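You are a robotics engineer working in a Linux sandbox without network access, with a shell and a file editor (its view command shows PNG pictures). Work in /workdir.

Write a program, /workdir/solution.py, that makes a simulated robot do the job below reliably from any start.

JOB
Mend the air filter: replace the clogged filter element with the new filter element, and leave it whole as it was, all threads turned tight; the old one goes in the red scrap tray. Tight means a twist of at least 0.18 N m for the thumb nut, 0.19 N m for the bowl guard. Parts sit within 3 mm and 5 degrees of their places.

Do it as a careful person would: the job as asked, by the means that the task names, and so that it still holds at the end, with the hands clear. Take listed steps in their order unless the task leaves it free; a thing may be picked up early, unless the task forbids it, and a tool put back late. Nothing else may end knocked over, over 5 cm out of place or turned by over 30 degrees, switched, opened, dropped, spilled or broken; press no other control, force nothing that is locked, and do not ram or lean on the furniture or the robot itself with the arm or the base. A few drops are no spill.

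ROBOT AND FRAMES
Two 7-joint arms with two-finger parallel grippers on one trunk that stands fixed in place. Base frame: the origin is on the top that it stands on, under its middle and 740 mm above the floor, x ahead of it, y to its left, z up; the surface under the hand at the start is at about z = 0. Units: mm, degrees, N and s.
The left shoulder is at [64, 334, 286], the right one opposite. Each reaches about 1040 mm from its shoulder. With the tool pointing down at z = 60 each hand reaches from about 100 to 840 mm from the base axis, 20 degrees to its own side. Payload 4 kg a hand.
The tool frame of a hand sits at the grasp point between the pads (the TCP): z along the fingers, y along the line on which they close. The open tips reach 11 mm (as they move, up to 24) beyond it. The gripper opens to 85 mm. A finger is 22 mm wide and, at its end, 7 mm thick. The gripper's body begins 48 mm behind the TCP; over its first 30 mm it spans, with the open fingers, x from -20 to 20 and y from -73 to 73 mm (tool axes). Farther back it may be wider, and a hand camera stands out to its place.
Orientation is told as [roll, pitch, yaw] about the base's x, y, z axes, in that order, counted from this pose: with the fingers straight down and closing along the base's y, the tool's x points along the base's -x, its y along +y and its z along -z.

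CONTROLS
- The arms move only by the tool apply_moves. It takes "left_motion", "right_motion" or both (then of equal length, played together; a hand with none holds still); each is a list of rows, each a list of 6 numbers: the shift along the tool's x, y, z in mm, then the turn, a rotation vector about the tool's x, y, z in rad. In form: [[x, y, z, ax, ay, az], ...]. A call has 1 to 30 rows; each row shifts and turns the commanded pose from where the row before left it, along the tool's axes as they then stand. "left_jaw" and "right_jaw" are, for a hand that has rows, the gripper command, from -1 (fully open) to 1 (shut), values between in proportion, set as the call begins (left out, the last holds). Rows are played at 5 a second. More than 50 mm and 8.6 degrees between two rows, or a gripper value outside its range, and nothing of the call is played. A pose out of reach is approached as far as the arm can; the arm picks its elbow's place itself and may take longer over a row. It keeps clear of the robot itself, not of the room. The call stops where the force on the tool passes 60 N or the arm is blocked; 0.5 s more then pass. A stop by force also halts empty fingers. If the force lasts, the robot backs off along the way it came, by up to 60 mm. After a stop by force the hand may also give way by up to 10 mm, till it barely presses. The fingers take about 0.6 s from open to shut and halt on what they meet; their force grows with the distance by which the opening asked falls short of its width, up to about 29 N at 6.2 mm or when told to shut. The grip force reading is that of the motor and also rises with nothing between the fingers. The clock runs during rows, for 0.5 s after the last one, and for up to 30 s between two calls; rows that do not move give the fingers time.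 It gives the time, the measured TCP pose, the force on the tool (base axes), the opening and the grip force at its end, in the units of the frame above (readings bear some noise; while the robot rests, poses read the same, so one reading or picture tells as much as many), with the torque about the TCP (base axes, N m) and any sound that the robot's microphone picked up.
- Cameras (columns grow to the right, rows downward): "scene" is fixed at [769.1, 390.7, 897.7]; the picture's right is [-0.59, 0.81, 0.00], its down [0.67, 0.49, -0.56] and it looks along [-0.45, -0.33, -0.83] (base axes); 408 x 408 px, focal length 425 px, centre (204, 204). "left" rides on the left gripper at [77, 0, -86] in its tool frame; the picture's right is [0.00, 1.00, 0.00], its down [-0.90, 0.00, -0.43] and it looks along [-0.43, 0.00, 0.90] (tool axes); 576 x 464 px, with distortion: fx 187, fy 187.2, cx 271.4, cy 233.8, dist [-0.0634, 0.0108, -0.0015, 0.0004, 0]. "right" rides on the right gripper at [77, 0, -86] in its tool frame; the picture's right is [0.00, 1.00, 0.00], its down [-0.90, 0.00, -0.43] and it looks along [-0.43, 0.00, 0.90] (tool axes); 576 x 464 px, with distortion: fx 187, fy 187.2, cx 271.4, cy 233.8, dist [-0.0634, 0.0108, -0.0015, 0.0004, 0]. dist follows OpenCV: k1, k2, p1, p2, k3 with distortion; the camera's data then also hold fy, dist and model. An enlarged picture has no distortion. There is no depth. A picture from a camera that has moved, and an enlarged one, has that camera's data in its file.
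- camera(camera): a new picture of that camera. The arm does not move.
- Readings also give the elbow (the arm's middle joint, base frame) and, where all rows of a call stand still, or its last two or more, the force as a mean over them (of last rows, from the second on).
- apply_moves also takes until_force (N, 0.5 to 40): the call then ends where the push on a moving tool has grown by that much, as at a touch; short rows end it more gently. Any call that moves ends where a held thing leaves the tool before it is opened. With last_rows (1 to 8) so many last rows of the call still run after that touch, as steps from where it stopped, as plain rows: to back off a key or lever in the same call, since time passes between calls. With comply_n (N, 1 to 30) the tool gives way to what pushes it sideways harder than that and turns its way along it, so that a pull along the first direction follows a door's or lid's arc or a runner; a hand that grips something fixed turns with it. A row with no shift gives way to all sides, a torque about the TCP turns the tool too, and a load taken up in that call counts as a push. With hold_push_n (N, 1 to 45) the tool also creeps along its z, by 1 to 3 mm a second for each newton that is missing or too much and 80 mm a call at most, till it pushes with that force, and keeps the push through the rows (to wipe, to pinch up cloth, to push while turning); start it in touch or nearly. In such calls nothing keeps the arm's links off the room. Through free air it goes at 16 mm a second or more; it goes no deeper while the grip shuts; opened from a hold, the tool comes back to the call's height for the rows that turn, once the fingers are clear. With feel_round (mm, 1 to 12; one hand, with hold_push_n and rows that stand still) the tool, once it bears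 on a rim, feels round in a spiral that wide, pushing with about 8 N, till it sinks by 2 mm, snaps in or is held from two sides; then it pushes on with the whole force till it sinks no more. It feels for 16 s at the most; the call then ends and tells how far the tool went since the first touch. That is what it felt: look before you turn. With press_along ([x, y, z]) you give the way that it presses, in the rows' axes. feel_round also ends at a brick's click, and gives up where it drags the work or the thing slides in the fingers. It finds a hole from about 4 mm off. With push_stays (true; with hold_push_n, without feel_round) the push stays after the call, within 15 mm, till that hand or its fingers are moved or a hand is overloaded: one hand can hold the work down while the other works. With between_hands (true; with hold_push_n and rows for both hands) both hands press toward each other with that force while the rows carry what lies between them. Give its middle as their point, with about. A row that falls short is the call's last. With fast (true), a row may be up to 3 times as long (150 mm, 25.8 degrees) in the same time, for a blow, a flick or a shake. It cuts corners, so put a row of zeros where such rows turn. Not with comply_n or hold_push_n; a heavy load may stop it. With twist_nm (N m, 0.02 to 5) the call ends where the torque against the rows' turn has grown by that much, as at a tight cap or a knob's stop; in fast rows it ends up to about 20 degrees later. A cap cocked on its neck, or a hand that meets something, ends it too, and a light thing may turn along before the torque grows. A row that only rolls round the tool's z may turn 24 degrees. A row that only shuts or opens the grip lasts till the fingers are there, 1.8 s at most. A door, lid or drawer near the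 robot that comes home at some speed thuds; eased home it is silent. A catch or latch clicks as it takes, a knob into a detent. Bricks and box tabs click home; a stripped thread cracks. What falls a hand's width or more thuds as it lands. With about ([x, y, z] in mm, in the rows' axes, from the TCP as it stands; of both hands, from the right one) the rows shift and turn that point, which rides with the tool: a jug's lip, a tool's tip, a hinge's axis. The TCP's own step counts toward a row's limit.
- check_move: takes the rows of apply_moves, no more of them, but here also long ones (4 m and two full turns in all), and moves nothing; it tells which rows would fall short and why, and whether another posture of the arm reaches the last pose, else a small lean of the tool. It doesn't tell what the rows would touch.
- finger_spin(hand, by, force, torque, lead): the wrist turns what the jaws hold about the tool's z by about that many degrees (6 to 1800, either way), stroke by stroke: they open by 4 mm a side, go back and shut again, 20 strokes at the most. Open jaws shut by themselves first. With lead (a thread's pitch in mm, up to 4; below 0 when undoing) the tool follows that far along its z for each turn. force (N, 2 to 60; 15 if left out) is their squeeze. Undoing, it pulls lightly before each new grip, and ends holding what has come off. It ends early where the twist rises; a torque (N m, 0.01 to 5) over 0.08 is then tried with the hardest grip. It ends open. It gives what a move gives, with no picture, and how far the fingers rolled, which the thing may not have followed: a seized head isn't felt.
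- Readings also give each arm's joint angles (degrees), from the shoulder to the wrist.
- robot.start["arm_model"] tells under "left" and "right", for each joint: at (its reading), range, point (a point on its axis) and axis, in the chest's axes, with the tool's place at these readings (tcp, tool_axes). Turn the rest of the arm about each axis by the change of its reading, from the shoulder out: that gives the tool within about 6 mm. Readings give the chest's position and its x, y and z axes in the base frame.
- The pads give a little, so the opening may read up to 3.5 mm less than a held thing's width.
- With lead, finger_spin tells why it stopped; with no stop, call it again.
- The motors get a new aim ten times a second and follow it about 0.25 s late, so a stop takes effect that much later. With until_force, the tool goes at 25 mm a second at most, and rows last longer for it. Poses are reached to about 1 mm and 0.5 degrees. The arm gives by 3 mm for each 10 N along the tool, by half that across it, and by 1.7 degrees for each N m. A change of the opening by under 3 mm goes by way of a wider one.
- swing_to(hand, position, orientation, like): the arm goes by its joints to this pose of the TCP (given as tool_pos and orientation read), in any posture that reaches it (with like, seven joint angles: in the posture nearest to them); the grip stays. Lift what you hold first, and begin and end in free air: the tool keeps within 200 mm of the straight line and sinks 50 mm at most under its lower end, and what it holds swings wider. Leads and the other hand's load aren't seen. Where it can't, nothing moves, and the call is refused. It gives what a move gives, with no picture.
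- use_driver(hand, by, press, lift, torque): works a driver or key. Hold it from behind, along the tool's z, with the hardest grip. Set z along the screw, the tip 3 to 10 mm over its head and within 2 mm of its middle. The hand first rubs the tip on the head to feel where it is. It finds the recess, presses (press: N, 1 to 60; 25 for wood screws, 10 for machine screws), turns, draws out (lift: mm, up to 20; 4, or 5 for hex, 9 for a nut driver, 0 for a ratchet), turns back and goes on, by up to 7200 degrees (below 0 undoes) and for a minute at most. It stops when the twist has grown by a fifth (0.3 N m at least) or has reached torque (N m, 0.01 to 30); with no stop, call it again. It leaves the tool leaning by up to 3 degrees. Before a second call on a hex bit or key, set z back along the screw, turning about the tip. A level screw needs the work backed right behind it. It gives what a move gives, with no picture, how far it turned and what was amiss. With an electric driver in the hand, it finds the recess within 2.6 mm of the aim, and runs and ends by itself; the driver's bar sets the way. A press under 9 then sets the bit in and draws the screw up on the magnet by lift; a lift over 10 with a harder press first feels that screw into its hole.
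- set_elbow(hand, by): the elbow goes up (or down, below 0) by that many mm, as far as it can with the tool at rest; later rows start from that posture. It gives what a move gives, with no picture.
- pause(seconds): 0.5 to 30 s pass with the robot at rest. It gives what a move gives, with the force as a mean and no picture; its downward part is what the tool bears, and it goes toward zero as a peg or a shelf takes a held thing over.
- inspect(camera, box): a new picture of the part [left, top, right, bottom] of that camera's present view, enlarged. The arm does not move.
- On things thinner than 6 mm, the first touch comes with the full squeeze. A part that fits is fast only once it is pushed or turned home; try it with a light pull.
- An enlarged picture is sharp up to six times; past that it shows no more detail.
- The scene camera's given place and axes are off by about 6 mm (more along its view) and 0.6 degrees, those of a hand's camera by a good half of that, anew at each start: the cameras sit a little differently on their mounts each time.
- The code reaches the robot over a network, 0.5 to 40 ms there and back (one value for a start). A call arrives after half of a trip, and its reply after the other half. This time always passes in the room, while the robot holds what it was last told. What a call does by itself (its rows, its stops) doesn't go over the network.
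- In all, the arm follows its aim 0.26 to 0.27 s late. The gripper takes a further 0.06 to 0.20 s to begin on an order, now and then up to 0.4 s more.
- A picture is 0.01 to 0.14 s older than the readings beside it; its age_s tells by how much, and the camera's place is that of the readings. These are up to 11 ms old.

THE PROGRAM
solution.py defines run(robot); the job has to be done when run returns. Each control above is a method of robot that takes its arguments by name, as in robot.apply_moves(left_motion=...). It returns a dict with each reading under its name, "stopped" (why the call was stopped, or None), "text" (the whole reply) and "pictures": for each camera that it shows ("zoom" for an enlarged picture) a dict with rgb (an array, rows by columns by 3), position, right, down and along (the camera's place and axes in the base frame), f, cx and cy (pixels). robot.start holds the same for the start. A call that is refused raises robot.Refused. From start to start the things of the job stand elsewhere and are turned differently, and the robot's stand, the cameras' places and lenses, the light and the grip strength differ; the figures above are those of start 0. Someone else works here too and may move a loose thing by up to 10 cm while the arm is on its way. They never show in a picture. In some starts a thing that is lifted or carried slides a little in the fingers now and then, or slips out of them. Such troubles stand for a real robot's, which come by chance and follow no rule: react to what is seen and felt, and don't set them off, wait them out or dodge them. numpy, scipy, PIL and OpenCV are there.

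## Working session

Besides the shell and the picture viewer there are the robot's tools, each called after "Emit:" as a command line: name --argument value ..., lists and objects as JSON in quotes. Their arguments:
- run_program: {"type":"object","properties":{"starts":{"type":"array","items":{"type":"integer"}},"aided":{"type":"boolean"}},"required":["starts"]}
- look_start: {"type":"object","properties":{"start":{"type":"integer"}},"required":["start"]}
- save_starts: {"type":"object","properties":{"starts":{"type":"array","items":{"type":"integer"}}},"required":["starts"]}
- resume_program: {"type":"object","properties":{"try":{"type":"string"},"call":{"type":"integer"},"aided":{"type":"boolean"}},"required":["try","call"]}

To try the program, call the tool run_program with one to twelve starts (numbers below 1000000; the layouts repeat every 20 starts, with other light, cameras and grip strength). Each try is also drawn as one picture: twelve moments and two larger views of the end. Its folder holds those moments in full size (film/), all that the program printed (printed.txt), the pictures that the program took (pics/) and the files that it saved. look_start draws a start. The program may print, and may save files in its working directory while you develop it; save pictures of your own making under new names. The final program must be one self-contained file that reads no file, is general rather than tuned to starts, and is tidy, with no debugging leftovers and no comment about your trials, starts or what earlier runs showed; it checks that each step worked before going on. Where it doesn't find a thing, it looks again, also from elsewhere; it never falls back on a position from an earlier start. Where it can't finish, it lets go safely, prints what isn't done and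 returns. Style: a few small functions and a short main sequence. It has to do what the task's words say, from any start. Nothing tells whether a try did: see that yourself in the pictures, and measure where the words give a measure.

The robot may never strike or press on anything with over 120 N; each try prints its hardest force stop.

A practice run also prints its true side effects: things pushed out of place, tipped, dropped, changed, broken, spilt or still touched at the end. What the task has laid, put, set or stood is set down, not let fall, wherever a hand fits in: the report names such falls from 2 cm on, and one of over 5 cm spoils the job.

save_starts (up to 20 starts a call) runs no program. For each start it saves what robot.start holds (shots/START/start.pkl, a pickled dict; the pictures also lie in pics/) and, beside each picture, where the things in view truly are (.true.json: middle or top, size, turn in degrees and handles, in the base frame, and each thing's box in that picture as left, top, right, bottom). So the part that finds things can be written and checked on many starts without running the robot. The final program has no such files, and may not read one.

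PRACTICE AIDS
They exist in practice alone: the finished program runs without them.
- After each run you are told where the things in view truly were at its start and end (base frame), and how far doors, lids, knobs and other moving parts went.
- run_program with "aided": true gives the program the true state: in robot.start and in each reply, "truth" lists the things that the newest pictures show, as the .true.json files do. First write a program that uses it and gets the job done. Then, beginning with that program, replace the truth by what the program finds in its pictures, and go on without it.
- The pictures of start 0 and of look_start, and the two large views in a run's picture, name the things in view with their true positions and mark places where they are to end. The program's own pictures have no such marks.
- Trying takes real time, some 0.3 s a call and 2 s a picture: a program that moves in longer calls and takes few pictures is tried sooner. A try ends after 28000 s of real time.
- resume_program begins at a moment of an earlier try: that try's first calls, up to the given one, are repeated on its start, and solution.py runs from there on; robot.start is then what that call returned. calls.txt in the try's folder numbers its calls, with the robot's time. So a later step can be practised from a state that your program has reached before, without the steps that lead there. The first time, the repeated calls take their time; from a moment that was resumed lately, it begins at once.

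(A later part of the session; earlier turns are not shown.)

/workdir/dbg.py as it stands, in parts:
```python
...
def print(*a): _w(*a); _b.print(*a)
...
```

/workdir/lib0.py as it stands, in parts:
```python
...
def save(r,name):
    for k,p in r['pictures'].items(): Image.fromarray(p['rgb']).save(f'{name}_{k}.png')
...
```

Emit:
run_program --starts '[136,137,138,139,140,141,142,143,144,145,146,147]'

```text
start 136: the program ran to its end; ended at 755 s after 349 calls; force stops 0; side effects: none; picture: runs/050_start136/film.png
truly, at the start (base frame, mm): swirl ring middle [390.0, -85.0, 71.0], turned 0.0 degrees; new filter element middle [348.0, -224.0, 20.0], turned -32.0 degrees; clear filter bowl middle [390.0, -85.0, 112.0], turned 0.0 degrees; bowl guard middle [390.0, -85.0, 103.0], turned 0.0 degrees; clogged filter element middle [390.0, -85.0, 96.0], turned 0.0 degrees; scrap top [625.0, -85.0, 4.0], turned 0.0 degrees; air filter leaflet middle [337.0, 106.0, 133.0], turned 3.0 degrees; red scrap tray middle [625.0, -85.0, 18.0], turned 0.0 degrees
truly, at the end (base frame, mm): new filter element middle [390.0, -85.0, 96.0], turned -32.0 degrees; baffle disc middle [390.0, -86.0, 122.0], turned 6.0 degrees; clear filter bowl middle [390.0, -85.0, 112.0], turned 18.0 degrees; thumb nut middle [390.0, -85.0, 135.0], turned -101.0 degrees; bowl guard middle [390.0, -85.0, 103.0], turned -172.0 degrees; clogged filter element middle [626.0, -83.0, 24.0], turned 89.0 degrees; scrap top [625.0, -85.0, 4.0], turned 0.0 degrees; air filter leaflet middle [337.0, 106.0, 133.0], turned 3.0 degrees; red scrap tray middle [625.0, -85.0, 18.0], turned 0.0 degrees
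Trouble: the bowl guard is no longer where it was.
The filter is mended.

start 137: the program ran to its end; ended at 764 s after 353 calls; force stops 0; side effects: none; picture: runs/050_start137/film.png
truly, at the start (base frame, mm): new filter element middle [312.0, 10.0, 20.0], turned 176.0 degrees; clear filter bowl middle [390.0, -85.0, 112.0], turned 0.0 degrees; bowl guard middle [390.0, -85.0, 103.0], turned 0.0 degrees; clogged filter element middle [390.0, -85.0, 96.0], turned 0.0 degrees; scrap top [625.0, -85.0, 4.0], turned 0.0 degrees; air filter leaflet middle [527.0, 242.0, 133.0], turned 7.0 degrees
truly, at the end (base frame, mm): swirl ring middle [390.0, -85.0, 71.0], turned 0.0 degrees; new filter element middle [390.0, -85.0, 96.0], turned 175.0 degrees; clear filter bowl middle [390.0, -85.0, 112.0], turned 73.0 degrees; thumb nut middle [390.0, -85.0, 135.0], turned 69.0 degrees; bowl guard middle [390.0, -85.0, 103.0], turned -135.0 degrees; clogged filter element middle [626.0, -84.0, 24.0], turned 96.0 degrees; scrap top [625.0, -85.0, 4.0], turned 0.0 degrees; red scrap tray middle [625.0, -85.0, 18.0], turned 0.0 degrees; air filter leaflet middle [527.0, 242.0, 133.0], turned 7.0 degrees
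The filter is mended.

start 138: the program ran to its end; ended at 759 s after 376 calls; force stops 0; side effects: none; picture: runs/050_start138/film.png
truly, at the start (base frame, mm): swirl ring middle [390.0, -85.0, 71.0], turned 0.0 degrees; new filter element middle [173.0, -121.0, 20.0], turned 160.0 degrees; clear filter bowl middle [390.0, -85.0, 112.0], turned 0.0 degrees; bowl guard middle [390.0, -85.0, 103.0], turned 0.0 degrees; clogged filter element middle [390.0, -85.0, 96.0], turned 0.0 degrees; scrap top [625.0, -85.0, 4.0], turned 0.0 degrees; air filter leaflet middle [444.0, 156.0, 133.0], turned -8.0 degrees; red scrap tray middle [625.0, -85.0, 18.0], turned 0.0 degrees
truly, at the end (base frame, mm): swirl ring middle [390.0, -85.0, 71.0], turned 0.0 degrees; new filter element middle [390.0, -84.0, 96.0], turned 27.0 degrees; clear filter bowl middle [389.0, -85.0, 112.0], turned 64.0 degrees; bowl guard middle [390.0, -85.0, 103.0], turned -124.0 degrees; clogged filter element middle [626.0, -84.0, 24.0], turned 19.0 degrees; scrap top [625.0, -85.0, 4.0], turned 0.0 degrees; air filter leaflet middle [444.0, 156.0, 133.0], turned -8.0 degrees; red scrap tray middle [625.0, -85.0, 18.0], turned 0.0 degrees
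The filter is mended.

start 139: the program ran to its end; ended at 804 s after 399 calls; force stops 0; side effects: none; picture: runs/050_start139/film.png
truly, at the start (base frame, mm): new filter element middle [178.0, -152.0, 20.0], turned 22.0 degrees; clear filter bowl middle [390.0, -85.0, 112.0], turned 0.0 degrees; bowl guard middle [390.0, -85.0, 103.0], turned 0.0 degrees; scrap top [625.0, -85.0, 4.0], turned 0.0 degrees; air filter leaflet middle [403.0, 174.0, 133.0], turned 10.0 degrees
truly, at the end (base frame, mm): new filter element middle [390.0, -84.0, 96.0], turned -127.0 degrees; clear filter bowl middle [391.0, -85.0, 112.0], turned 96.0 degrees; bowl guard middle [390.0, -85.0, 103.0], turned -147.0 degrees; clogged filter element middle [625.0, -84.0, 24.0], turned 40.0 degrees; scrap top [625.0, -85.0, 4.0], turned 0.0 degrees; air filter leaflet middle [403.0, 174.0, 133.0], turned 10.0 degrees; red scrap tray middle [625.0, -85.0, 18.0], turned 0.0 degrees
The filter is mended.

start 140: the program ran to its end; ended at 740 s after 374 calls; force stops 0; side effects: none; picture: runs/050_start140/film.png
truly, at the start (base frame, mm): new filter element middle [592.0, 129.0, 20.0], turned -157.0 degrees; clear filter bowl middle [360.0, 85.0, 112.0], turned 180.0 degrees; bowl guard middle [360.0, 85.0, 103.0], turned 180.0 degrees; scrap top [125.0, 85.0, 4.0], turned 180.0 degrees; air filter leaflet middle [451.0, -183.0, 133.0], turned 173.0 degrees; red scrap tray middle [125.0, 85.0, 18.0], turned 180.0 degrees
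truly, at the end (base frame, mm): swirl ring middle [361.0, 85.0, 71.0], turned 180.0 degrees; new filter element middle [361.0, 85.0, 96.0], turned -157.0 degrees; baffle disc middle [360.0, 85.0, 122.0], turned 139.0 degrees; clear filter bowl middle [360.0, 84.0, 112.0], turned -158.0 degrees; thumb nut middle [360.0, 85.0, 135.0], turned 142.0 degrees; bowl guard middle [360.0, 85.0, 103.0], turned -167.0 degrees; clogged filter element middle [127.0, 86.0, 24.0], turned -145.0 degrees; scrap top [125.0, 85.0, 4.0], turned 180.0 degrees; air filter leaflet middle [451.0, -183.0, 133.0], turned 173.0 degrees; red scrap tray middle [125.0, 85.0, 18.0], turned 180.0 degrees
The filter is mended.

start 141: the program ran to its end; ended at 689 s after 332 calls; force stops 0; side effects: none; picture: runs/050_start141/film.png
truly, at the start (base frame, mm): swirl ring middle [410.0, 85.0, 71.0], turned 180.0 degrees; new filter element middle [514.0, 148.0, 20.0], turned -135.0 degrees; clear filter bowl middle [410.0, 85.0, 112.0], turned 180.0 degrees; bowl guard middle [410.0, 85.0, 103.0], turned 180.0 degrees; clogged filter element middle [410.0, 85.0, 96.0], turned 180.0 degrees; scrap top [175.0, 85.0, 4.0], turned 180.0 degrees; air filter leaflet middle [459.0, -184.0, 133.0], turned 172.0 degrees
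truly, at the end (base frame, mm): swirl ring middle [410.0, 85.0, 71.0], turned 180.0 degrees; new filter element middle [410.0, 85.0, 96.0], turned -136.0 degrees; baffle disc middle [411.0, 84.0, 122.0], turned 139.0 degrees; clear filter bowl middle [410.0, 85.0, 112.0], turned 96.0 degrees; thumb nut middle [410.0, 85.0, 135.0], turned -62.0 degrees; bowl guard middle [410.0, 85.0, 103.0], turned -105.0 degrees; clogged filter element middle [175.0, 83.0, 24.0], turned 67.0 degrees; scrap top [175.0, 85.0, 4.0], turned 180.0 degrees; air filter leaflet middle [459.0, -184.0, 133.0], turned 172.0 degrees; red scrap tray middle [175.0, 85.0, 18.0], turned 180.0 degrees
The filter is mended.

start 142: the program ran to its end; ended at 794 s after 386 calls; force stops 0; side effects: none; picture: runs/050_start142/film.png
truly, at the start (base frame, mm): new filter element middle [753.0, 27.0, 20.0], turned -36.0 degrees; clear filter bowl middle [460.0, 85.0, 112.0], turned 180.0 degrees; bowl guard middle [460.0, 85.0, 103.0], turned 180.0 degrees; scrap top [225.0, 85.0, 4.0], turned 180.0 degrees; air filter leaflet middle [471.0, -215.0, 133.0], turned 164.0 degrees; red scrap tray middle [225.0, 85.0, 18.0], turned 180.0 degrees
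truly, at the end (base frame, mm): swirl ring middle [460.0, 85.0, 71.0], turned 180.0 degrees; new filter element middle [461.0, 85.0, 96.0], turned -103.0 degrees; baffle disc middle [460.0, 85.0, 122.0], turned 66.0 degrees; clear filter bowl middle [459.0, 85.0, 112.0], turned 137.0 degrees; thumb nut middle [460.0, 85.0, 135.0], turned -59.0 degrees; bowl guard middle [460.0, 85.0, 103.0], turned -76.0 degrees; clogged filter element middle [226.0, 86.0, 24.0], turned 142.0 degrees; scrap top [225.0, 85.0, 4.0], turned 180.0 degrees; air filter leaflet middle [471.0, -215.0, 133.0], turned 164.0 degrees; red scrap tray middle [225.0, 85.0, 18.0], turned 180.0 degrees
The filter is mended.

start 143: the program ran to its end; ended at 733 s after 360 calls; force stops 0; side effects: none; picture: runs/050_start143/film.png
truly, at the start (base frame, mm): swirl ring middle [390.0, -85.0, 71.0], turned 0.0 degrees; new filter element middle [238.0, -51.0, 20.0], turned 165.0 degrees; clear filter bowl middle [390.0, -85.0, 112.0], turned 0.0 degrees; thumb nut middle [390.0, -85.0, 135.0], turned 0.0 degrees; bowl guard middle [390.0, -85.0, 103.0], turned 0.0 degrees; clogged filter element middle [390.0, -85.0, 96.0], turned 0.0 degrees; scrap top [625.0, -85.0, 4.0], turned 0.0 degrees; air filter leaflet middle [405.0, 122.0, 133.0], turned 0.0 degrees; red scrap tray middle [625.0, -85.0, 18.0], turned 0.0 degrees
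truly, at the end (base frame, mm): swirl ring middle [390.0, -85.0, 71.0], turned 0.0 degrees; new filter element middle [389.0, -85.0, 96.0], turned 165.0 degrees; clear filter bowl middle [390.0, -85.0, 112.0], turned 30.0 degrees; thumb nut middle [390.0, -85.0, 135.0], turned -95.0 degrees; bowl guard middle [390.0, -85.0, 103.0], turned -91.0 degrees; clogged filter element middle [626.0, -84.0, 24.0], turned 41.0 degrees; scrap top [625.0, -85.0, 4.0], turned 0.0 degrees; air filter leaflet middle [405.0, 122.0, 133.0], turned 0.0 degrees; red scrap tray middle [625.0, -85.0, 18.0], turned 0.0 degrees
The filter is mended.

start 144: the program ran to its end; ended at 729 s after 359 calls; force stops 0; side effects: none; picture: runs/050_start144/film.png
truly, at the start (base frame, mm): swirl ring middle [390.0, -85.0, 71.0], turned 0.0 degrees; new filter element middle [231.0, -124.0, 20.0], turned -126.0 degrees; clear filter bowl middle [390.0, -85.0, 112.0], turned 0.0 degrees; bowl guard middle [390.0, -85.0, 103.0], turned 0.0 degrees; clogged filter element middle [390.0, -85.0, 96.0], turned 0.0 degrees; scrap top [625.0, -85.0, 4.0], turned 0.0 degrees; air filter leaflet middle [452.0, 146.0, 133.0], turned 8.0 degrees
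truly, at the end (base frame, mm): swirl ring middle [390.0, -85.0, 71.0], turned 0.0 degrees; new filter element middle [390.0, -86.0, 96.0], turned -119.0 degrees; clear filter bowl middle [390.0, -86.0, 112.0], turned 93.0 degrees; bowl guard middle [390.0, -85.0, 103.0], turned -145.0 degrees; clogged filter element middle [625.0, -85.0, 24.0], turned 33.0 degrees; scrap top [625.0, -85.0, 4.0], turned 0.0 degrees; air filter leaflet middle [452.0, 146.0, 133.0], turned 8.0 degrees; red scrap tray middle [625.0, -85.0, 18.0], turned 0.0 degrees
The filter is mended.

start 145: the program ran to its end; ended at 755 s after 350 calls; force stops 0; side effects: none; picture: runs/050_start145/film.png
truly, at the start (base frame, mm): new filter element middle [272.0, -11.0, 20.0], turned -74.0 degrees; clear filter bowl middle [390.0, -85.0, 112.0], turned 0.0 degrees; bowl guard middle [390.0, -85.0, 103.0], turned 0.0 degrees; clogged filter element middle [390.0, -85.0, 96.0], turned 0.0 degrees; scrap top [625.0, -85.0, 4.0], turned 0.0 degrees; air filter leaflet middle [506.0, 203.0, 133.0], turned 10.0 degrees
truly, at the end (base frame, mm): new filter element middle [390.0, -85.0, 96.0], turned -74.0 degrees; clear filter bowl middle [390.0, -85.0, 112.0], turned 64.0 degrees; bowl guard middle [390.0, -85.0, 103.0], turned -125.0 degrees; clogged filter element middle [626.0, -84.0, 24.0], turned 19.0 degrees; scrap top [625.0, -85.0, 4.0], turned 0.0 degrees; red scrap tray middle [625.0, -85.0, 18.0], turned 0.0 degrees; air filter leaflet middle [506.0, 203.0, 133.0], turned 10.0 degrees
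The filter is mended.

start 146: the program ran to its end; ended at 719 s after 345 calls; force stops 0; side effects: none; picture: runs/050_start146/film.png
truly, at the start (base frame, mm): swirl ring middle [410.0, 85.0, 71.0], turned 180.0 degrees; new filter element middle [630.0, 171.0, 20.0], turned -171.0 degrees; clear filter bowl middle [410.0, 85.0, 112.0], turned 180.0 degrees; bowl guard middle [410.0, 85.0, 103.0], turned 180.0 degrees; clogged filter element middle [410.0, 85.0, 96.0], turned 180.0 degrees; scrap top [175.0, 85.0, 4.0], turned 180.0 degrees; air filter leaflet middle [436.0, -215.0, 133.0], turned 164.0 degrees; red scrap tray middle [175.0, 85.0, 18.0], turned 180.0 degrees
truly, at the end (base frame, mm): swirl ring middle [410.0, 85.0, 71.0], turned -179.0 degrees; new filter element middle [410.0, 84.0, 96.0], turned -170.0 degrees; baffle disc middle [410.0, 84.0, 122.0], turned 128.0 degrees; clear filter bowl middle [409.0, 85.0, 112.0], turned 144.0 degrees; thumb nut middle [410.0, 85.0, 135.0], turned -177.0 degrees; bowl guard middle [410.0, 85.0, 103.0], turned -106.0 degrees; clogged filter element middle [175.0, 85.0, 24.0], turned 176.0 degrees; scrap top [175.0, 85.0, 4.0], turned 180.0 degrees; air filter leaflet middle [436.0, -215.0, 133.0], turned 164.0 degrees; red scrap tray middle [175.0, 85.0, 18.0], turned 180.0 degrees
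The filter is mended.

start 147: the program ran to its end; ended at 748 s after 374 calls; force stops 0; side effects: none; picture: runs/050_start147/film.png
truly, at the start (base frame, mm): new filter element middle [502.0, -1.0, 20.0], turned -58.0 degrees; clear filter bowl middle [410.0, 85.0, 112.0], turned 180.0 degrees; bowl guard middle [410.0, 85.0, 103.0], turned 180.0 degrees; scrap top [175.0, 85.0, 4.0], turned 180.0 degrees; air filter leaflet middle [427.0, -215.0, 133.0], turned 171.0 degrees; red scrap tray middle [175.0, 85.0, 18.0], turned 180.0 degrees
truly, at the end (base frame, mm): swirl ring middle [410.0, 85.0, 71.0], turned 180.0 degrees; new filter element middle [410.0, 85.0, 96.0], turned -58.0 degrees; baffle disc middle [410.0, 85.0, 122.0], turned 176.0 degrees; clear filter bowl middle [411.0, 84.0, 112.0], turned 153.0 degrees; thumb nut middle [410.0, 85.0, 135.0], turned -129.0 degrees; bowl guard middle [410.0, 85.0, 103.0], turned -113.0 degrees; clogged filter element middle [174.0, 86.0, 24.0], turned 68.0 degrees; scrap top [175.0, 85.0, 4.0], turned 180.0 degrees; air filter leaflet middle [427.0, -215.0, 133.0], turned 171.0 degrees; red scrap tray middle [175.0, 85.0, 18.0], turned 180.0 degrees
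Trouble: the bowl guard is no longer where it was.
The filter is mended.
```

```bash
cd /workdir; grep -il thud runs/036_*/log.txt runs/039_*/log.txt runs/043_*/log.txt; ls runs/050_start136/film/; python - <<'E'
from PIL import Image, ImageDraw
import glob
runs=sorted(glob.glob('runs/050_*'))
W=Image.new('RGB',(4*380,3*380))
for i,r in enumerate(runs):
    im=Image.open(r+'/film.png').convert('RGB')
    fs=sorted(glob.glob(r+'/film/*'))
    f=[x for x in fs if 'scene' in x and x.endswith('png')] or [x for x in fs if x.endswith(('png','jpg'))]
    t=Image.open(f[-1]).convert('RGB').resize((380,380))
    ImageDraw.Draw(t).text((4,4),r[-3:],fill='yellow')
    W.paste(t,((i%4)*380,(i//4)*380))
W.save('v/ends050.png')
E
```

```text
runs/039_start117/log.txt
00_0s.png
01_32s.png
02_77s.png
03_106s.png
04_142s.png
05_184s.png
06_245s.png
07_311s.png
08_385s.png
09_482s.png
10_626s.png
11_755s.png
```

View /workdir/v/ends050.png

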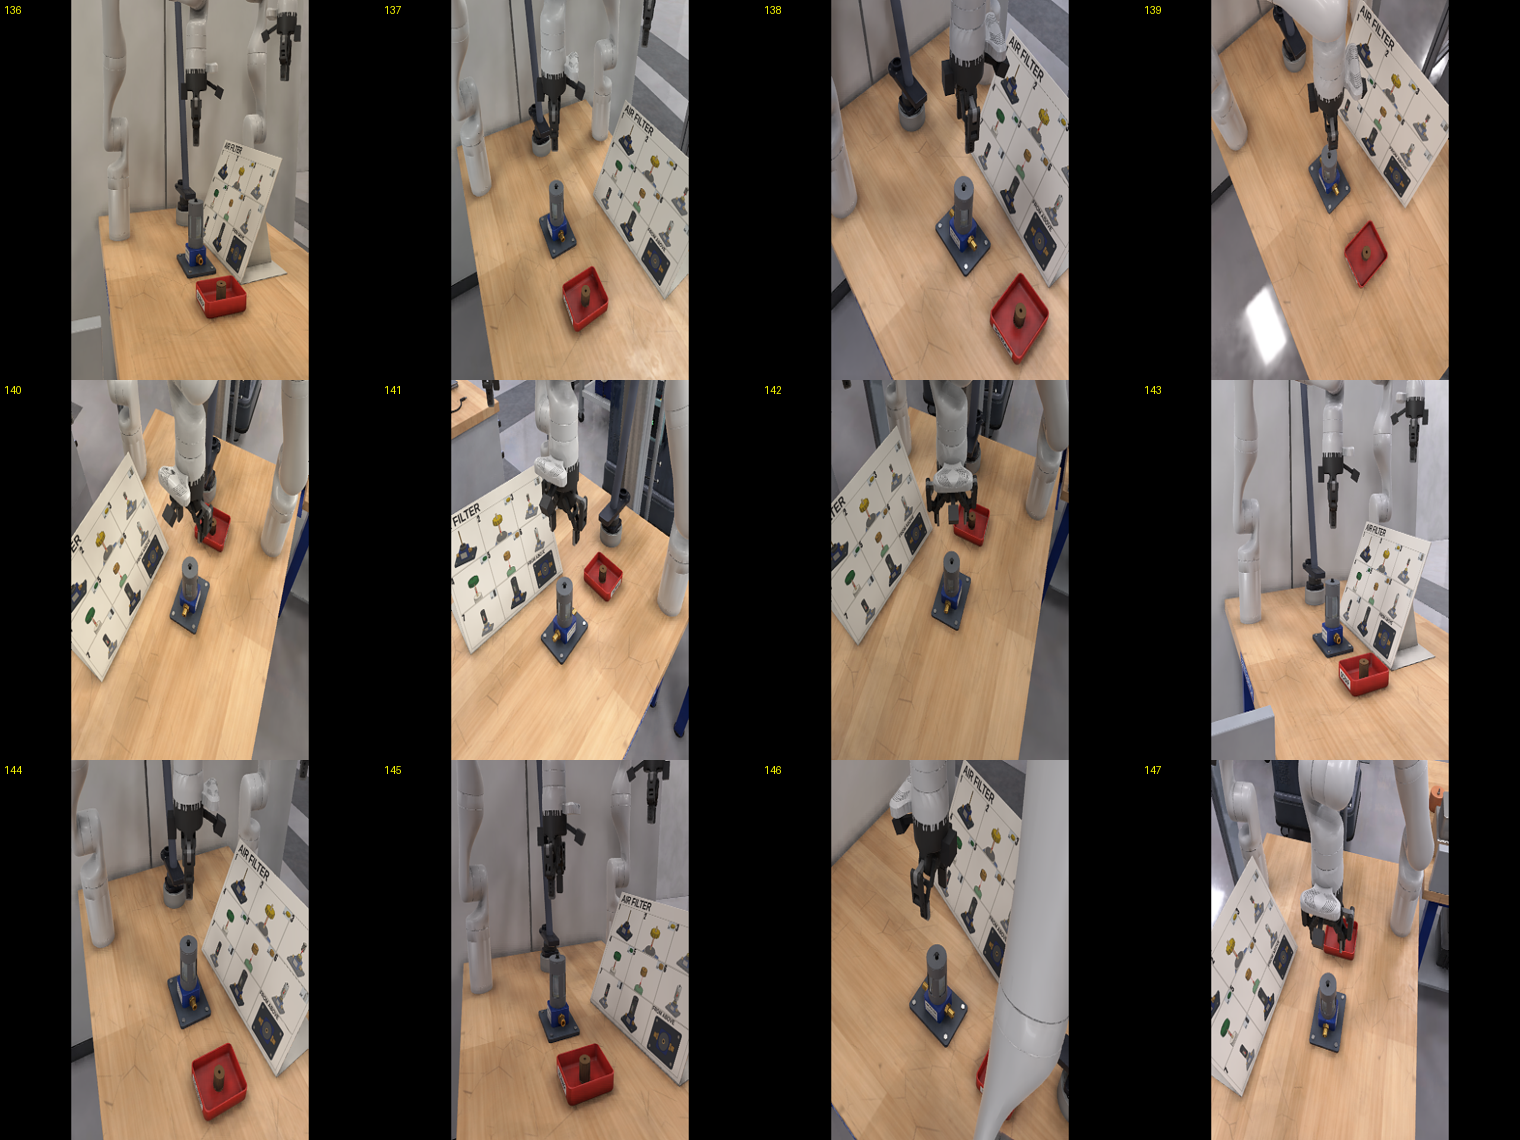

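Emit:
run_program --starts '[148,149,150,151,152,153,154,155,156,157,158,159]'

```text
start 148: the program ran to its end; ended at 850 s after 400 calls; force stops 0; side effects: none; picture: runs/051_start148/film.png
truly, at the start (base frame, mm): swirl ring middle [390.0, -85.0, 71.0], turned 0.0 degrees; new filter element middle [127.0, 41.0, 20.0], turned -35.0 degrees; clear filter bowl middle [390.0, -85.0, 112.0], turned 0.0 degrees; bowl guard middle [390.0, -85.0, 103.0], turned 0.0 degrees; clogged filter element middle [390.0, -85.0, 96.0], turned 0.0 degrees; scrap top [625.0, -85.0, 4.0], turned 0.0 degrees; air filter leaflet middle [485.0, 156.0, 133.0], turned 10.0 degrees
truly, at the end (base frame, mm): new filter element middle [390.0, -85.0, 96.0], turned -36.0 degrees; clear filter bowl middle [389.0, -85.0, 112.0], turned -128.0 degrees; thumb nut middle [390.0, -85.0, 135.0], turned 75.0 degrees; bowl guard middle [390.0, -85.0, 103.0], turned -130.0 degrees; clogged filter element middle [626.0, -83.0, 24.0], turned 102.0 degrees; scrap top [625.0, -85.0, 4.0], turned 0.0 degrees; air filter leaflet middle [485.0, 156.0, 133.0], turned 10.0 degrees; red scrap tray middle [625.0, -85.0, 18.0], turned 0.0 degrees
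Trouble: the clogged element slipped out of the fingers.
Trouble: the thumb nut slipped out of the fingers.
Trouble: the bowl slid in the fingers.
The filter is mended.

start 149: the program ran to its end; ended at 887 s after 381 calls; force stops 0; side effects: none; picture: runs/051_start149/film.png
truly, at the start (base frame, mm): swirl ring middle [390.0, -85.0, 71.0], turned 0.0 degrees; new filter element middle [346.0, -211.0, 20.0], turned 102.0 degrees; clear filter bowl middle [390.0, -85.0, 112.0], turned 0.0 degrees; bowl guard middle [390.0, -85.0, 103.0], turned 0.0 degrees; clogged filter element middle [390.0, -85.0, 96.0], turned 0.0 degrees; scrap top [625.0, -85.0, 4.0], turned 0.0 degrees; air filter leaflet middle [475.0, 122.0, 133.0], turned 1.0 degrees
truly, at the end (base frame, mm): swirl ring middle [390.0, -85.0, 71.0], turned 0.0 degrees; new filter element middle [391.0, -85.0, 96.0], turned 100.0 degrees; clear filter bowl middle [390.0, -86.0, 112.0], turned -87.0 degrees; bowl guard middle [390.0, -85.0, 103.0], turned -131.0 degrees; clogged filter element middle [624.0, -84.0, 24.0], turned 98.0 degrees; scrap top [625.0, -85.0, 4.0], turned 0.0 degrees; air filter leaflet middle [475.0, 122.0, 133.0], turned 1.0 degrees; red scrap tray middle [625.0, -85.0, 18.0], turned 0.0 degrees
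Trouble: the bowl slipped out of the fingers.
Trouble: the thumb nut slid in the fingers.
The filter is mended.

start 150: the program ran to its end; ended at 1068 s after 510 calls; force stops 0; side effects: none; picture: runs/051_start150/film.png
truly, at the start (base frame, mm): swirl ring middle [390.0, -85.0, 71.0], turned 0.0 degrees; new filter element middle [247.0, -148.0, 20.0], turned -114.0 degrees; clear filter bowl middle [390.0, -85.0, 112.0], turned 0.0 degrees; bowl guard middle [390.0, -85.0, 103.0], turned 0.0 degrees; clogged filter element middle [390.0, -85.0, 96.0], turned 0.0 degrees; scrap top [625.0, -85.0, 4.0], turned 0.0 degrees; air filter leaflet middle [473.0, 140.0, 133.0], turned 8.0 degrees; red scrap tray middle [625.0, -85.0, 18.0], turned 0.0 degrees
truly, at the end (base frame, mm): swirl ring middle [390.0, -85.0, 71.0], turned 0.0 degrees; new filter element middle [390.0, -85.0, 96.0], turned -124.0 degrees; clear filter bowl middle [391.0, -84.0, 112.0], turned 65.0 degrees; thumb nut middle [390.0, -85.0, 135.0], turned -73.0 degrees; bowl guard middle [390.0, -85.0, 103.0], turned -148.0 degrees; clogged filter element middle [625.0, -84.0, 24.0], turned -69.0 degrees; scrap top [625.0, -85.0, 4.0], turned 0.0 degrees; air filter leaflet middle [473.0, 140.0, 133.0], turned 8.0 degrees; red scrap tray middle [625.0, -85.0, 18.0], turned 0.0 degrees
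Trouble: the thumb nut slipped out of the fingers.
Trouble: the thumb nut slipped out of the fingers.
Trouble: the thumb nut slid over its thread and was turned over.
The filter is mended.

start 151: the program ran to its end; ended at 845 s after 390 calls; force stops 0; side effects: none; picture: runs/051_start151/film.png
truly, at the start (base frame, mm): new filter element middle [248.0, -207.0, 20.0], turned -176.0 degrees; clear filter bowl middle [390.0, -85.0, 112.0], turned 0.0 degrees; bowl guard middle [390.0, -85.0, 103.0], turned 0.0 degrees; clogged filter element middle [390.0, -85.0, 96.0], turned 0.0 degrees; scrap top [625.0, -85.0, 4.0], turned 0.0 degrees; air filter leaflet middle [462.0, 174.0, 133.0], turned 12.0 degrees
truly, at the end (base frame, mm): new filter element middle [390.0, -85.0, 96.0], turned 68.0 degrees; baffle disc middle [390.0, -85.0, 122.0], turned -124.0 degrees; clear filter bowl middle [390.0, -86.0, 112.0], turned -159.0 degrees; bowl guard middle [390.0, -85.0, 103.0], turned 173.0 degrees; clogged filter element middle [625.0, -83.0, 24.0], turned 88.0 degrees; scrap top [625.0, -85.0, 4.0], turned 0.0 degrees; air filter leaflet middle [462.0, 174.0, 133.0], turned 12.0 degrees; red scrap tray middle [625.0, -85.0, 18.0], turned 0.0 degrees
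The filter is mended.

start 152: the program ran to its end; ended at 751 s after 352 calls; force stops 0; side effects: none; picture: runs/051_start152/film.png
truly, at the start (base frame, mm): swirl ring middle [390.0, -85.0, 71.0], turned 0.0 degrees; new filter element middle [353.0, -7.0, 20.0], turned -55.0 degrees; clear filter bowl middle [390.0, -85.0, 112.0], turned 0.0 degrees; bowl guard middle [390.0, -85.0, 103.0], turned 0.0 degrees; clogged filter element middle [390.0, -85.0, 96.0], turned 0.0 degrees; scrap top [625.0, -85.0, 4.0], turned 0.0 degrees; air filter leaflet middle [505.0, 206.0, 133.0], turned 1.0 degrees
truly, at the end (base frame, mm): swirl ring middle [390.0, -85.0, 71.0], turned 0.0 degrees; new filter element middle [390.0, -84.0, 96.0], turned -55.0 degrees; clear filter bowl middle [390.0, -84.0, 112.0], turned 92.0 degrees; thumb nut middle [390.0, -85.0, 135.0], turned 76.0 degrees; bowl guard middle [390.0, -85.0, 103.0], turned -153.0 degrees; clogged filter element middle [624.0, -85.0, 24.0], turned 26.0 degrees; scrap top [625.0, -85.0, 4.0], turned 0.0 degrees; red scrap tray middle [625.0, -85.0, 18.0], turned 0.0 degrees; air filter leaflet middle [505.0, 206.0, 133.0], turned 1.0 degrees
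The filter is mended.

start 153: the program ran to its end; ended at 763 s after 352 calls; force stops 0; side effects: none; picture: runs/051_start153/film.png
truly, at the start (base frame, mm): swirl ring middle [460.0, 85.0, 71.0], turned 180.0 degrees; new filter element middle [742.0, 31.0, 20.0], turned -35.0 degrees; clear filter bowl middle [460.0, 85.0, 112.0], turned 180.0 degrees; bowl guard middle [460.0, 85.0, 103.0], turned 180.0 degrees; scrap top [225.0, 85.0, 4.0], turned 180.0 degrees; air filter leaflet middle [383.0, -103.0, 133.0], turned 178.0 degrees; red scrap tray middle [225.0, 85.0, 18.0], turned 180.0 degrees
truly, at the end (base frame, mm): swirl ring middle [460.0, 84.0, 71.0], turned 179.0 degrees; new filter element middle [461.0, 85.0, 96.0], turned -102.0 degrees; baffle disc middle [460.0, 85.0, 122.0], turned -172.0 degrees; clear filter bowl middle [460.0, 85.0, 112.0], turned 136.0 degrees; thumb nut middle [460.0, 85.0, 135.0], turned -126.0 degrees; bowl guard middle [460.0, 85.0, 103.0], turned -67.0 degrees; clogged filter element middle [225.0, 84.0, 24.0], turned 76.0 degrees; scrap top [225.0, 85.0, 4.0], turned 180.0 degrees; air filter leaflet middle [383.0, -103.0, 133.0], turned 178.0 degrees; red scrap tray middle [225.0, 85.0, 18.0], turned 180.0 degrees
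The filter is mended.

start 154: the program ran to its end; ended at 738 s after 373 calls; force stops 0; side effects: none; picture: runs/051_start154/film.png
truly, at the start (base frame, mm): new filter element middle [192.0, -73.0, 20.0], turned -35.0 degrees; clear filter bowl middle [390.0, -85.0, 112.0], turned 0.0 degrees; bowl guard middle [390.0, -85.0, 103.0], turned 0.0 degrees; clogged filter element middle [390.0, -85.0, 96.0], turned 0.0 degrees; scrap top [625.0, -85.0, 4.0], turned 0.0 degrees; air filter leaflet middle [431.0, 148.0, 133.0], turned -17.0 degrees
truly, at the end (base frame, mm): new filter element middle [390.0, -85.0, 96.0], turned -35.0 degrees; clear filter bowl middle [389.0, -85.0, 112.0], turned 59.0 degrees; bowl guard middle [390.0, -85.0, 103.0], turned -117.0 degrees; clogged filter element middle [626.0, -84.0, 24.0], turned 35.0 degrees; scrap top [625.0, -85.0, 4.0], turned 0.0 degrees; air filter leaflet middle [431.0, 148.0, 133.0], turned -17.0 degrees; red scrap tray middle [625.0, -85.0, 18.0], turned 0.0 degrees
The filter is mended.

start 155: the program ran to its end; ended at 742 s after 351 calls; force stops 0; side effects: none; picture: runs/051_start155/film.png
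truly, at the start (base frame, mm): swirl ring middle [410.0, 85.0, 71.0], turned 180.0 degrees; new filter element middle [368.0, 230.0, 20.0], turned 76.0 degrees; clear filter bowl middle [410.0, 85.0, 112.0], turned 180.0 degrees; bowl guard middle [410.0, 85.0, 103.0], turned 180.0 degrees; clogged filter element middle [410.0, 85.0, 96.0], turned 180.0 degrees; scrap top [175.0, 85.0, 4.0], turned 180.0 degrees; air filter leaflet middle [339.0, -220.0, 133.0], turned 178.0 degrees
truly, at the end (base frame, mm): swirl ring middle [410.0, 85.0, 71.0], turned 180.0 degrees; new filter element middle [410.0, 84.0, 96.0], turned 152.0 degrees; baffle disc middle [410.0, 85.0, 122.0], turned 151.0 degrees; clear filter bowl middle [410.0, 85.0, 112.0], turned 162.0 degrees; thumb nut middle [410.0, 85.0, 135.0], turned -73.0 degrees; bowl guard middle [410.0, 85.0, 103.0], turned -141.0 degrees; clogged filter element middle [176.0, 86.0, 24.0], turned 95.0 degrees; scrap top [175.0, 85.0, 4.0], turned 180.0 degrees; air filter leaflet middle [339.0, -220.0, 133.0], turned 178.0 degrees; red scrap tray middle [175.0, 85.0, 18.0], turned 180.0 degrees
The filter is mended.

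start 156: the program ran to its end; ended at 773 s after 367 calls; force stops 0; side effects: none; picture: runs/051_start156/film.png
truly, at the start (base frame, mm): new filter element middle [348.0, -224.0, 20.0], turned -32.0 degrees; clear filter bowl middle [390.0, -85.0, 112.0], turned 0.0 degrees; bowl guard middle [390.0, -85.0, 103.0], turned 0.0 degrees; scrap top [625.0, -85.0, 4.0], turned 0.0 degrees; air filter leaflet middle [337.0, 106.0, 133.0], turned 3.0 degrees
truly, at the end (base frame, mm): new filter element middle [391.0, -85.0, 96.0], turned 41.0 degrees; clear filter bowl middle [390.0, -85.0, 112.0], turned 4.0 degrees; bowl guard middle [390.0, -85.0, 103.0], turned -125.0 degrees; clogged filter element middle [625.0, -84.0, 24.0], turned 35.0 degrees; scrap top [625.0, -85.0, 4.0], turned 0.0 degrees; air filter leaflet middle [337.0, 106.0, 133.0], turned 3.0 degrees; red scrap tray middle [625.0, -85.0, 18.0], turned 0.0 degrees
Trouble: the thumb nut slipped out of the fingers.
The filter is mended.

start 157: the program ran to its end; ended at 807 s after 378 calls; force stops 0; side effects: none; picture: runs/051_start157/film.png
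truly, at the start (base frame, mm): new filter element middle [312.0, 10.0, 20.0], turned 176.0 degrees; clear filter bowl middle [390.0, -85.0, 112.0], turned 0.0 degrees; bowl guard middle [390.0, -85.0, 103.0], turned 0.0 degrees; clogged filter element middle [390.0, -85.0, 96.0], turned 0.0 degrees; scrap top [625.0, -85.0, 4.0], turned 0.0 degrees; air filter leaflet middle [527.0, 242.0, 133.0], turned 7.0 degrees
truly, at the end (base frame, mm): new filter element middle [390.0, -86.0, 96.0], turned 175.0 degrees; clear filter bowl middle [390.0, -85.0, 112.0], turned -118.0 degrees; bowl guard middle [390.0, -85.0, 103.0], turned 86.0 degrees; clogged filter element middle [624.0, -84.0, 24.0], turned 89.0 degrees; scrap top [625.0, -85.0, 4.0], turned 0.0 degrees; red scrap tray middle [625.0, -85.0, 18.0], turned 0.0 degrees; air filter leaflet middle [527.0, 242.0, 133.0], turned 7.0 degrees
Trouble: the bowl guard is no longer where it was.
The filter is mended.

start 158: the program ran to its end; ended at 824 s after 386 calls; force stops 0; side effects: none; picture: runs/051_start158/film.png
truly, at the start (base frame, mm): new filter element middle [173.0, -121.0, 20.0], turned 160.0 degrees; clear filter bowl middle [390.0, -85.0, 112.0], turned 0.0 degrees; bowl guard middle [390.0, -85.0, 103.0], turned 0.0 degrees; scrap top [625.0, -85.0, 4.0], turned 0.0 degrees; air filter leaflet middle [444.0, 156.0, 133.0], turned -8.0 degrees
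truly, at the end (base frame, mm): new filter element middle [390.0, -86.0, 96.0], turned 21.0 degrees; clear filter bowl middle [390.0, -85.0, 112.0], turned -155.0 degrees; thumb nut middle [390.0, -85.0, 135.0], turned -72.0 degrees; bowl guard middle [390.0, -85.0, 103.0], turned 92.0 degrees; clogged filter element middle [627.0, -84.0, 24.0], turned 5.0 degrees; scrap top [625.0, -85.0, 4.0], turned 0.0 degrees; air filter leaflet middle [444.0, 156.0, 133.0], turned -8.0 degrees; red scrap tray middle [625.0, -85.0, 18.0], turned 0.0 degrees
The filter is mended.

start 159: the program ran to its end; ended at 871 s after 385 calls; force stops 0; side effects: none; picture: runs/051_start159/film.png
truly, at the start (base frame, mm): swirl ring middle [390.0, -85.0, 71.0], turned 0.0 degrees; new filter element middle [178.0, -152.0, 20.0], turned 22.0 degrees; clear filter bowl middle [390.0, -85.0, 112.0], turned 0.0 degrees; bowl guard middle [390.0, -85.0, 103.0], turned 0.0 degrees; clogged filter element middle [390.0, -85.0, 96.0], turned 0.0 degrees; scrap top [625.0, -85.0, 4.0], turned 0.0 degrees; air filter leaflet middle [403.0, 174.0, 133.0], turned 10.0 degrees; red scrap tray middle [625.0, -85.0, 18.0], turned 0.0 degrees
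truly, at the end (base frame, mm): swirl ring middle [390.0, -84.0, 71.0], turned 0.0 degrees; new filter element middle [389.0, -85.0, 96.0], turned 179.0 degrees; clear filter bowl middle [389.0, -85.0, 112.0], turned 93.0 degrees; bowl guard middle [390.0, -85.0, 103.0], turned -150.0 degrees; clogged filter element middle [625.0, -84.0, 24.0], turned 97.0 degrees; scrap top [625.0, -85.0, 4.0], turned 0.0 degrees; air filter leaflet middle [403.0, 174.0, 133.0], turned 10.0 degrees; red scrap tray middle [625.0, -85.0, 18.0], turned 0.0 degrees
Trouble: the new element slipped out of the fingers.
The filter is mended.
```

```bash
cd /workdir && cat > probe.py <<'E'
def run(robot):
    seen = {}
    for camera in ('scene', 'left', 'right'):
        t = robot.camera(camera=camera).get('truth') or []
        for x in (t['things'] if isinstance(t, dict) else t):
            if 'centre' in x: seen[x['name']] = (x['centre'], 'tilt', x.get('tilt'))
    for k, v in seen.items(): print(k, *v)
E
cp probe.py solution.py; for s in 148 149 150 156 159; do echo $s $(grep inspect runs/051_start$s/calls.txt | tail -13 | cut -d' ' -f1 | tr '\n' ' '); done
```

```text
148 233 310 313 317 320 331 334 337 340 350 353 357 360
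149 228 239 242 245 248 315 318 321 324 331 334 337 340
150 316 336 339 343 347 427 430 439 443 452 455 462 465
156 211 218 221 225 229 301 304 307 310 316 319 322 325
159 225 238 241 244 248 319 322 325 328 335 338 341 344
```

View /workdir/runs/051_start150/film.png

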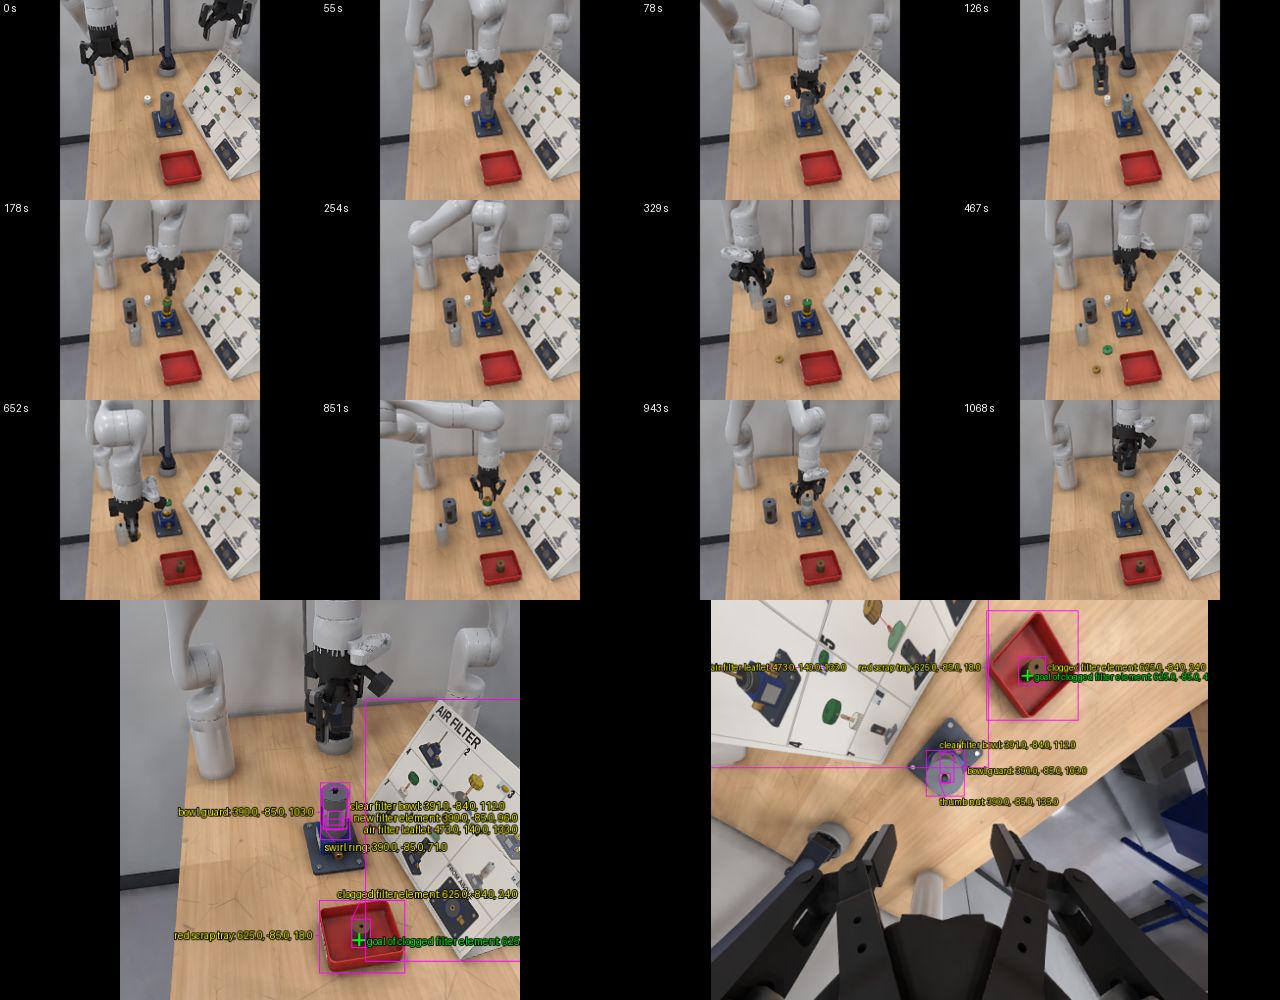

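Emit:
resume_program --try "051_start150" --call 427 --aided true

```text
start 150: the program ran to its end; ended at 910 s after 3 calls; force stops 0; side effects: none; picture: runs/052_start150/film.png
truly, at the start (base frame, mm): swirl ring middle [390.0, -85.0, 71.0], turned 0.0 degrees; new filter element middle [247.0, -148.0, 20.0], turned -114.0 degrees; clear filter bowl middle [390.0, -85.0, 112.0], turned 0.0 degrees; bowl guard middle [390.0, -85.0, 103.0], turned 0.0 degrees; clogged filter element middle [390.0, -85.0, 96.0], turned 0.0 degrees; scrap top [625.0, -85.0, 4.0], turned 0.0 degrees; air filter leaflet middle [473.0, 140.0, 133.0], turned 8.0 degrees; red scrap tray middle [625.0, -85.0, 18.0], turned 0.0 degrees
truly, at the end (base frame, mm): swirl ring middle [390.0, -85.0, 71.0], turned 0.0 degrees; new filter element middle [390.0, -85.0, 96.0], turned -115.0 degrees; baffle disc middle [390.0, -86.0, 122.0], turned 168.0 degrees; clear filter bowl middle [460.0, -275.0, 52.0], turned 53.0 degrees; thumb nut middle [540.0, -81.0, 7.0], turned 122.0 degrees; bowl guard middle [341.0, -234.0, 52.0], turned 168.0 degrees; clogged filter element middle [625.0, -84.0, 24.0], turned -70.0 degrees; scrap top [625.0, -85.0, 4.0], turned 0.0 degrees; air filter leaflet middle [473.0, 140.0, 133.0], turned 8.0 degrees; red scrap tray middle [625.0, -85.0, 18.0], turned 0.0 degrees
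swirl ring [390.0, -85.0, 71.0] tilt 0
new filter element [390.0, -85.0, 96.0] tilt 0
baffle disc [390.0, -86.0, 122.0] tilt 0
clear filter bowl [460.0, -275.0, 52.0] tilt 0
thumb nut [540.0, -81.0, 7.0] tilt 180
bowl guard [341.0, -234.0, 52.0] tilt 0
clogged filter element [625.0, -84.0, 24.0] tilt 0
air filter leaflet [473.0, 140.0, 133.0] tilt 0
red scrap tray [625.0, -85.0, 18.0] tilt 0
```

Emit:
resume_program --try "051_start159" --call 319 --aided true

```text
start 159: the program ran to its end; ended at 735 s after 3 calls; force stops 0; side effects: none; picture: runs/053_start159/film.png
truly, at the start (base frame, mm): swirl ring middle [390.0, -85.0, 71.0], turned 0.0 degrees; new filter element middle [178.0, -152.0, 20.0], turned 22.0 degrees; clear filter bowl middle [390.0, -85.0, 112.0], turned 0.0 degrees; bowl guard middle [390.0, -85.0, 103.0], turned 0.0 degrees; clogged filter element middle [390.0, -85.0, 96.0], turned 0.0 degrees; scrap top [625.0, -85.0, 4.0], turned 0.0 degrees; air filter leaflet middle [403.0, 174.0, 133.0], turned 10.0 degrees; red scrap tray middle [625.0, -85.0, 18.0], turned 0.0 degrees
truly, at the end (base frame, mm): swirl ring middle [390.0, -85.0, 71.0], turned 2.0 degrees; new filter element middle [44.0, -279.0, 15.0], turned -151.0 degrees; baffle disc middle [390.0, -85.0, 82.0], turned 0.0 degrees; clear filter bowl middle [330.0, -226.0, 52.0], turned 27.0 degrees; thumb nut middle [390.0, -85.0, 135.0], turned -54.0 degrees; bowl guard middle [460.0, -225.0, 52.0], turned 173.0 degrees; clogged filter element middle [625.0, -84.0, 24.0], turned 97.0 degrees; scrap top [625.0, -85.0, 4.0], turned 0.0 degrees; air filter leaflet middle [403.0, 174.0, 133.0], turned 10.0 degrees
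swirl ring [390.0, -85.0, 71.0] tilt 0
new filter element [44.0, -279.0, 15.0] tilt 90
baffle disc [390.0, -85.0, 82.0] tilt 0
clear filter bowl [330.0, -226.0, 52.0] tilt 0
thumb nut [390.0, -85.0, 135.0] tilt 0
bowl guard [460.0, -225.0, 52.0] tilt 0
clogged filter element [625.0, -84.0, 24.0] tilt 0
air filter leaflet [403.0, 174.0, 133.0] tilt 0
```

Emit:
resume_program --try "051_start148" --call 310 --aided true

```text
start 148: the program ran to its end; ended at 660 s after 3 calls; force stops 0; side effects: none; picture: runs/054_start148/film.png
truly, at the start (base frame, mm): swirl ring middle [390.0, -85.0, 71.0], turned 0.0 degrees; new filter element middle [127.0, 41.0, 20.0], turned -35.0 degrees; clear filter bowl middle [390.0, -85.0, 112.0], turned 0.0 degrees; bowl guard middle [390.0, -85.0, 103.0], turned 0.0 degrees; clogged filter element middle [390.0, -85.0, 96.0], turned 0.0 degrees; scrap top [625.0, -85.0, 4.0], turned 0.0 degrees; air filter leaflet middle [485.0, 156.0, 133.0], turned 10.0 degrees
truly, at the end (base frame, mm): swirl ring middle [390.0, -85.0, 71.0], turned 0.0 degrees; new filter element middle [390.0, -86.0, 96.0], turned -35.0 degrees; baffle disc middle [389.0, -84.0, 132.0], turned -153.0 degrees; clear filter bowl middle [459.0, -224.0, 52.0], turned 35.0 degrees; thumb nut middle [218.0, -74.0, 7.0], turned 86.0 degrees; bowl guard middle [340.0, -224.0, 52.0], turned 170.0 degrees; clogged filter element middle [508.0, -116.0, 15.0], turned 104.0 degrees; scrap top [626.0, -86.0, 4.0], turned 0.0 degrees; red scrap tray middle [626.0, -86.0, 18.0], turned 0.0 degrees; air filter leaflet middle [485.0, 156.0, 133.0], turned 10.0 degrees
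swirl ring [390.0, -85.0, 71.0] tilt 0
new filter element [390.0, -86.0, 96.0] tilt 0
baffle disc [389.0, -84.0, 132.0] tilt 0
clear filter bowl [459.0, -224.0, 52.0] tilt 0
thumb nut [218.0, -74.0, 7.0] tilt 0
bowl guard [340.0, -224.0, 52.0] tilt 0
clogged filter element [508.0, -116.0, 15.0] tilt 90
red scrap tray [626.0, -86.0, 18.0] tilt 0
air filter leaflet [485.0, 156.0, 133.0] tilt 0
```

Emit:
resume_program --try "051_start156" --call 301 --aided true

```text
start 156: the program ran to its end; ended at 643 s after 3 calls; force stops 0; side effects: none; picture: runs/055_start156/film.png
truly, at the start (base frame, mm): new filter element middle [348.0, -224.0, 20.0], turned -32.0 degrees; clear filter bowl middle [390.0, -85.0, 112.0], turned 0.0 degrees; bowl guard middle [390.0, -85.0, 103.0], turned 0.0 degrees; scrap top [625.0, -85.0, 4.0], turned 0.0 degrees; air filter leaflet middle [337.0, 106.0, 133.0], turned 3.0 degrees
truly, at the end (base frame, mm): swirl ring middle [390.0, -85.0, 71.0], turned 0.0 degrees; new filter element middle [390.0, -85.0, 96.0], turned 41.0 degrees; baffle disc middle [390.0, -85.0, 122.0], turned 71.0 degrees; clear filter bowl middle [231.0, -95.0, 52.0], turned 3.0 degrees; thumb nut middle [390.0, -85.0, 135.0], turned -107.0 degrees; bowl guard middle [461.0, -225.0, 52.0], turned -159.0 degrees; clogged filter element middle [625.0, -84.0, 24.0], turned 34.0 degrees; scrap top [625.0, -85.0, 4.0], turned 0.0 degrees; air filter leaflet middle [337.0, 106.0, 133.0], turned 3.0 degrees
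swirl ring [390.0, -85.0, 71.0] tilt 0
new filter element [390.0, -85.0, 96.0] tilt 0
baffle disc [390.0, -85.0, 122.0] tilt 0
clear filter bowl [231.0, -95.0, 52.0] tilt 0
thumb nut [390.0, -85.0, 135.0] tilt 0
bowl guard [461.0, -225.0, 52.0] tilt 0
clogged filter element [625.0, -84.0, 24.0] tilt 0
air filter leaflet [337.0, 106.0, 133.0] tilt 0
```

```bash
cd /workdir && cp main.py solution.py && cmp main.py solution.py
```

```text
(no output)
```

```bash
cd /workdir && python - <<'E'
from PIL import Image, ImageDraw
import glob, re
def zooms(run):
    calls=[l.split() for l in open(f'runs/{run}/calls.txt')]
    return sorted(glob.glob(f'runs/{run}/pics/*_zoom.png'))
z=zooms('051_start159'); print(len(z),[x[-12:-9] for x in z])
sel=z[5:-8]
W=Image.new('RGB',(6*260,((len(sel)+5)//6)*260))
for i,f in enumerate(sel):
    t=Image.open(f).convert('RGB'); t.thumbnail((260,260)); ImageDraw.Draw(t).text((4,4),f[-12:-9],fill='red')
    W.paste(t,((i%6)*260,(i//6)*260))
W.save('v/z159.png')
E
```

```text
30 ['010', '014', '019', '024', '026', '193', '196', '205', '207', '210', '235', '238', '242', '246', '255', '258', '261', '265', '279', '282', '285', '290', '364', '367', '371', '374', '381', '384', '387', '390']
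```

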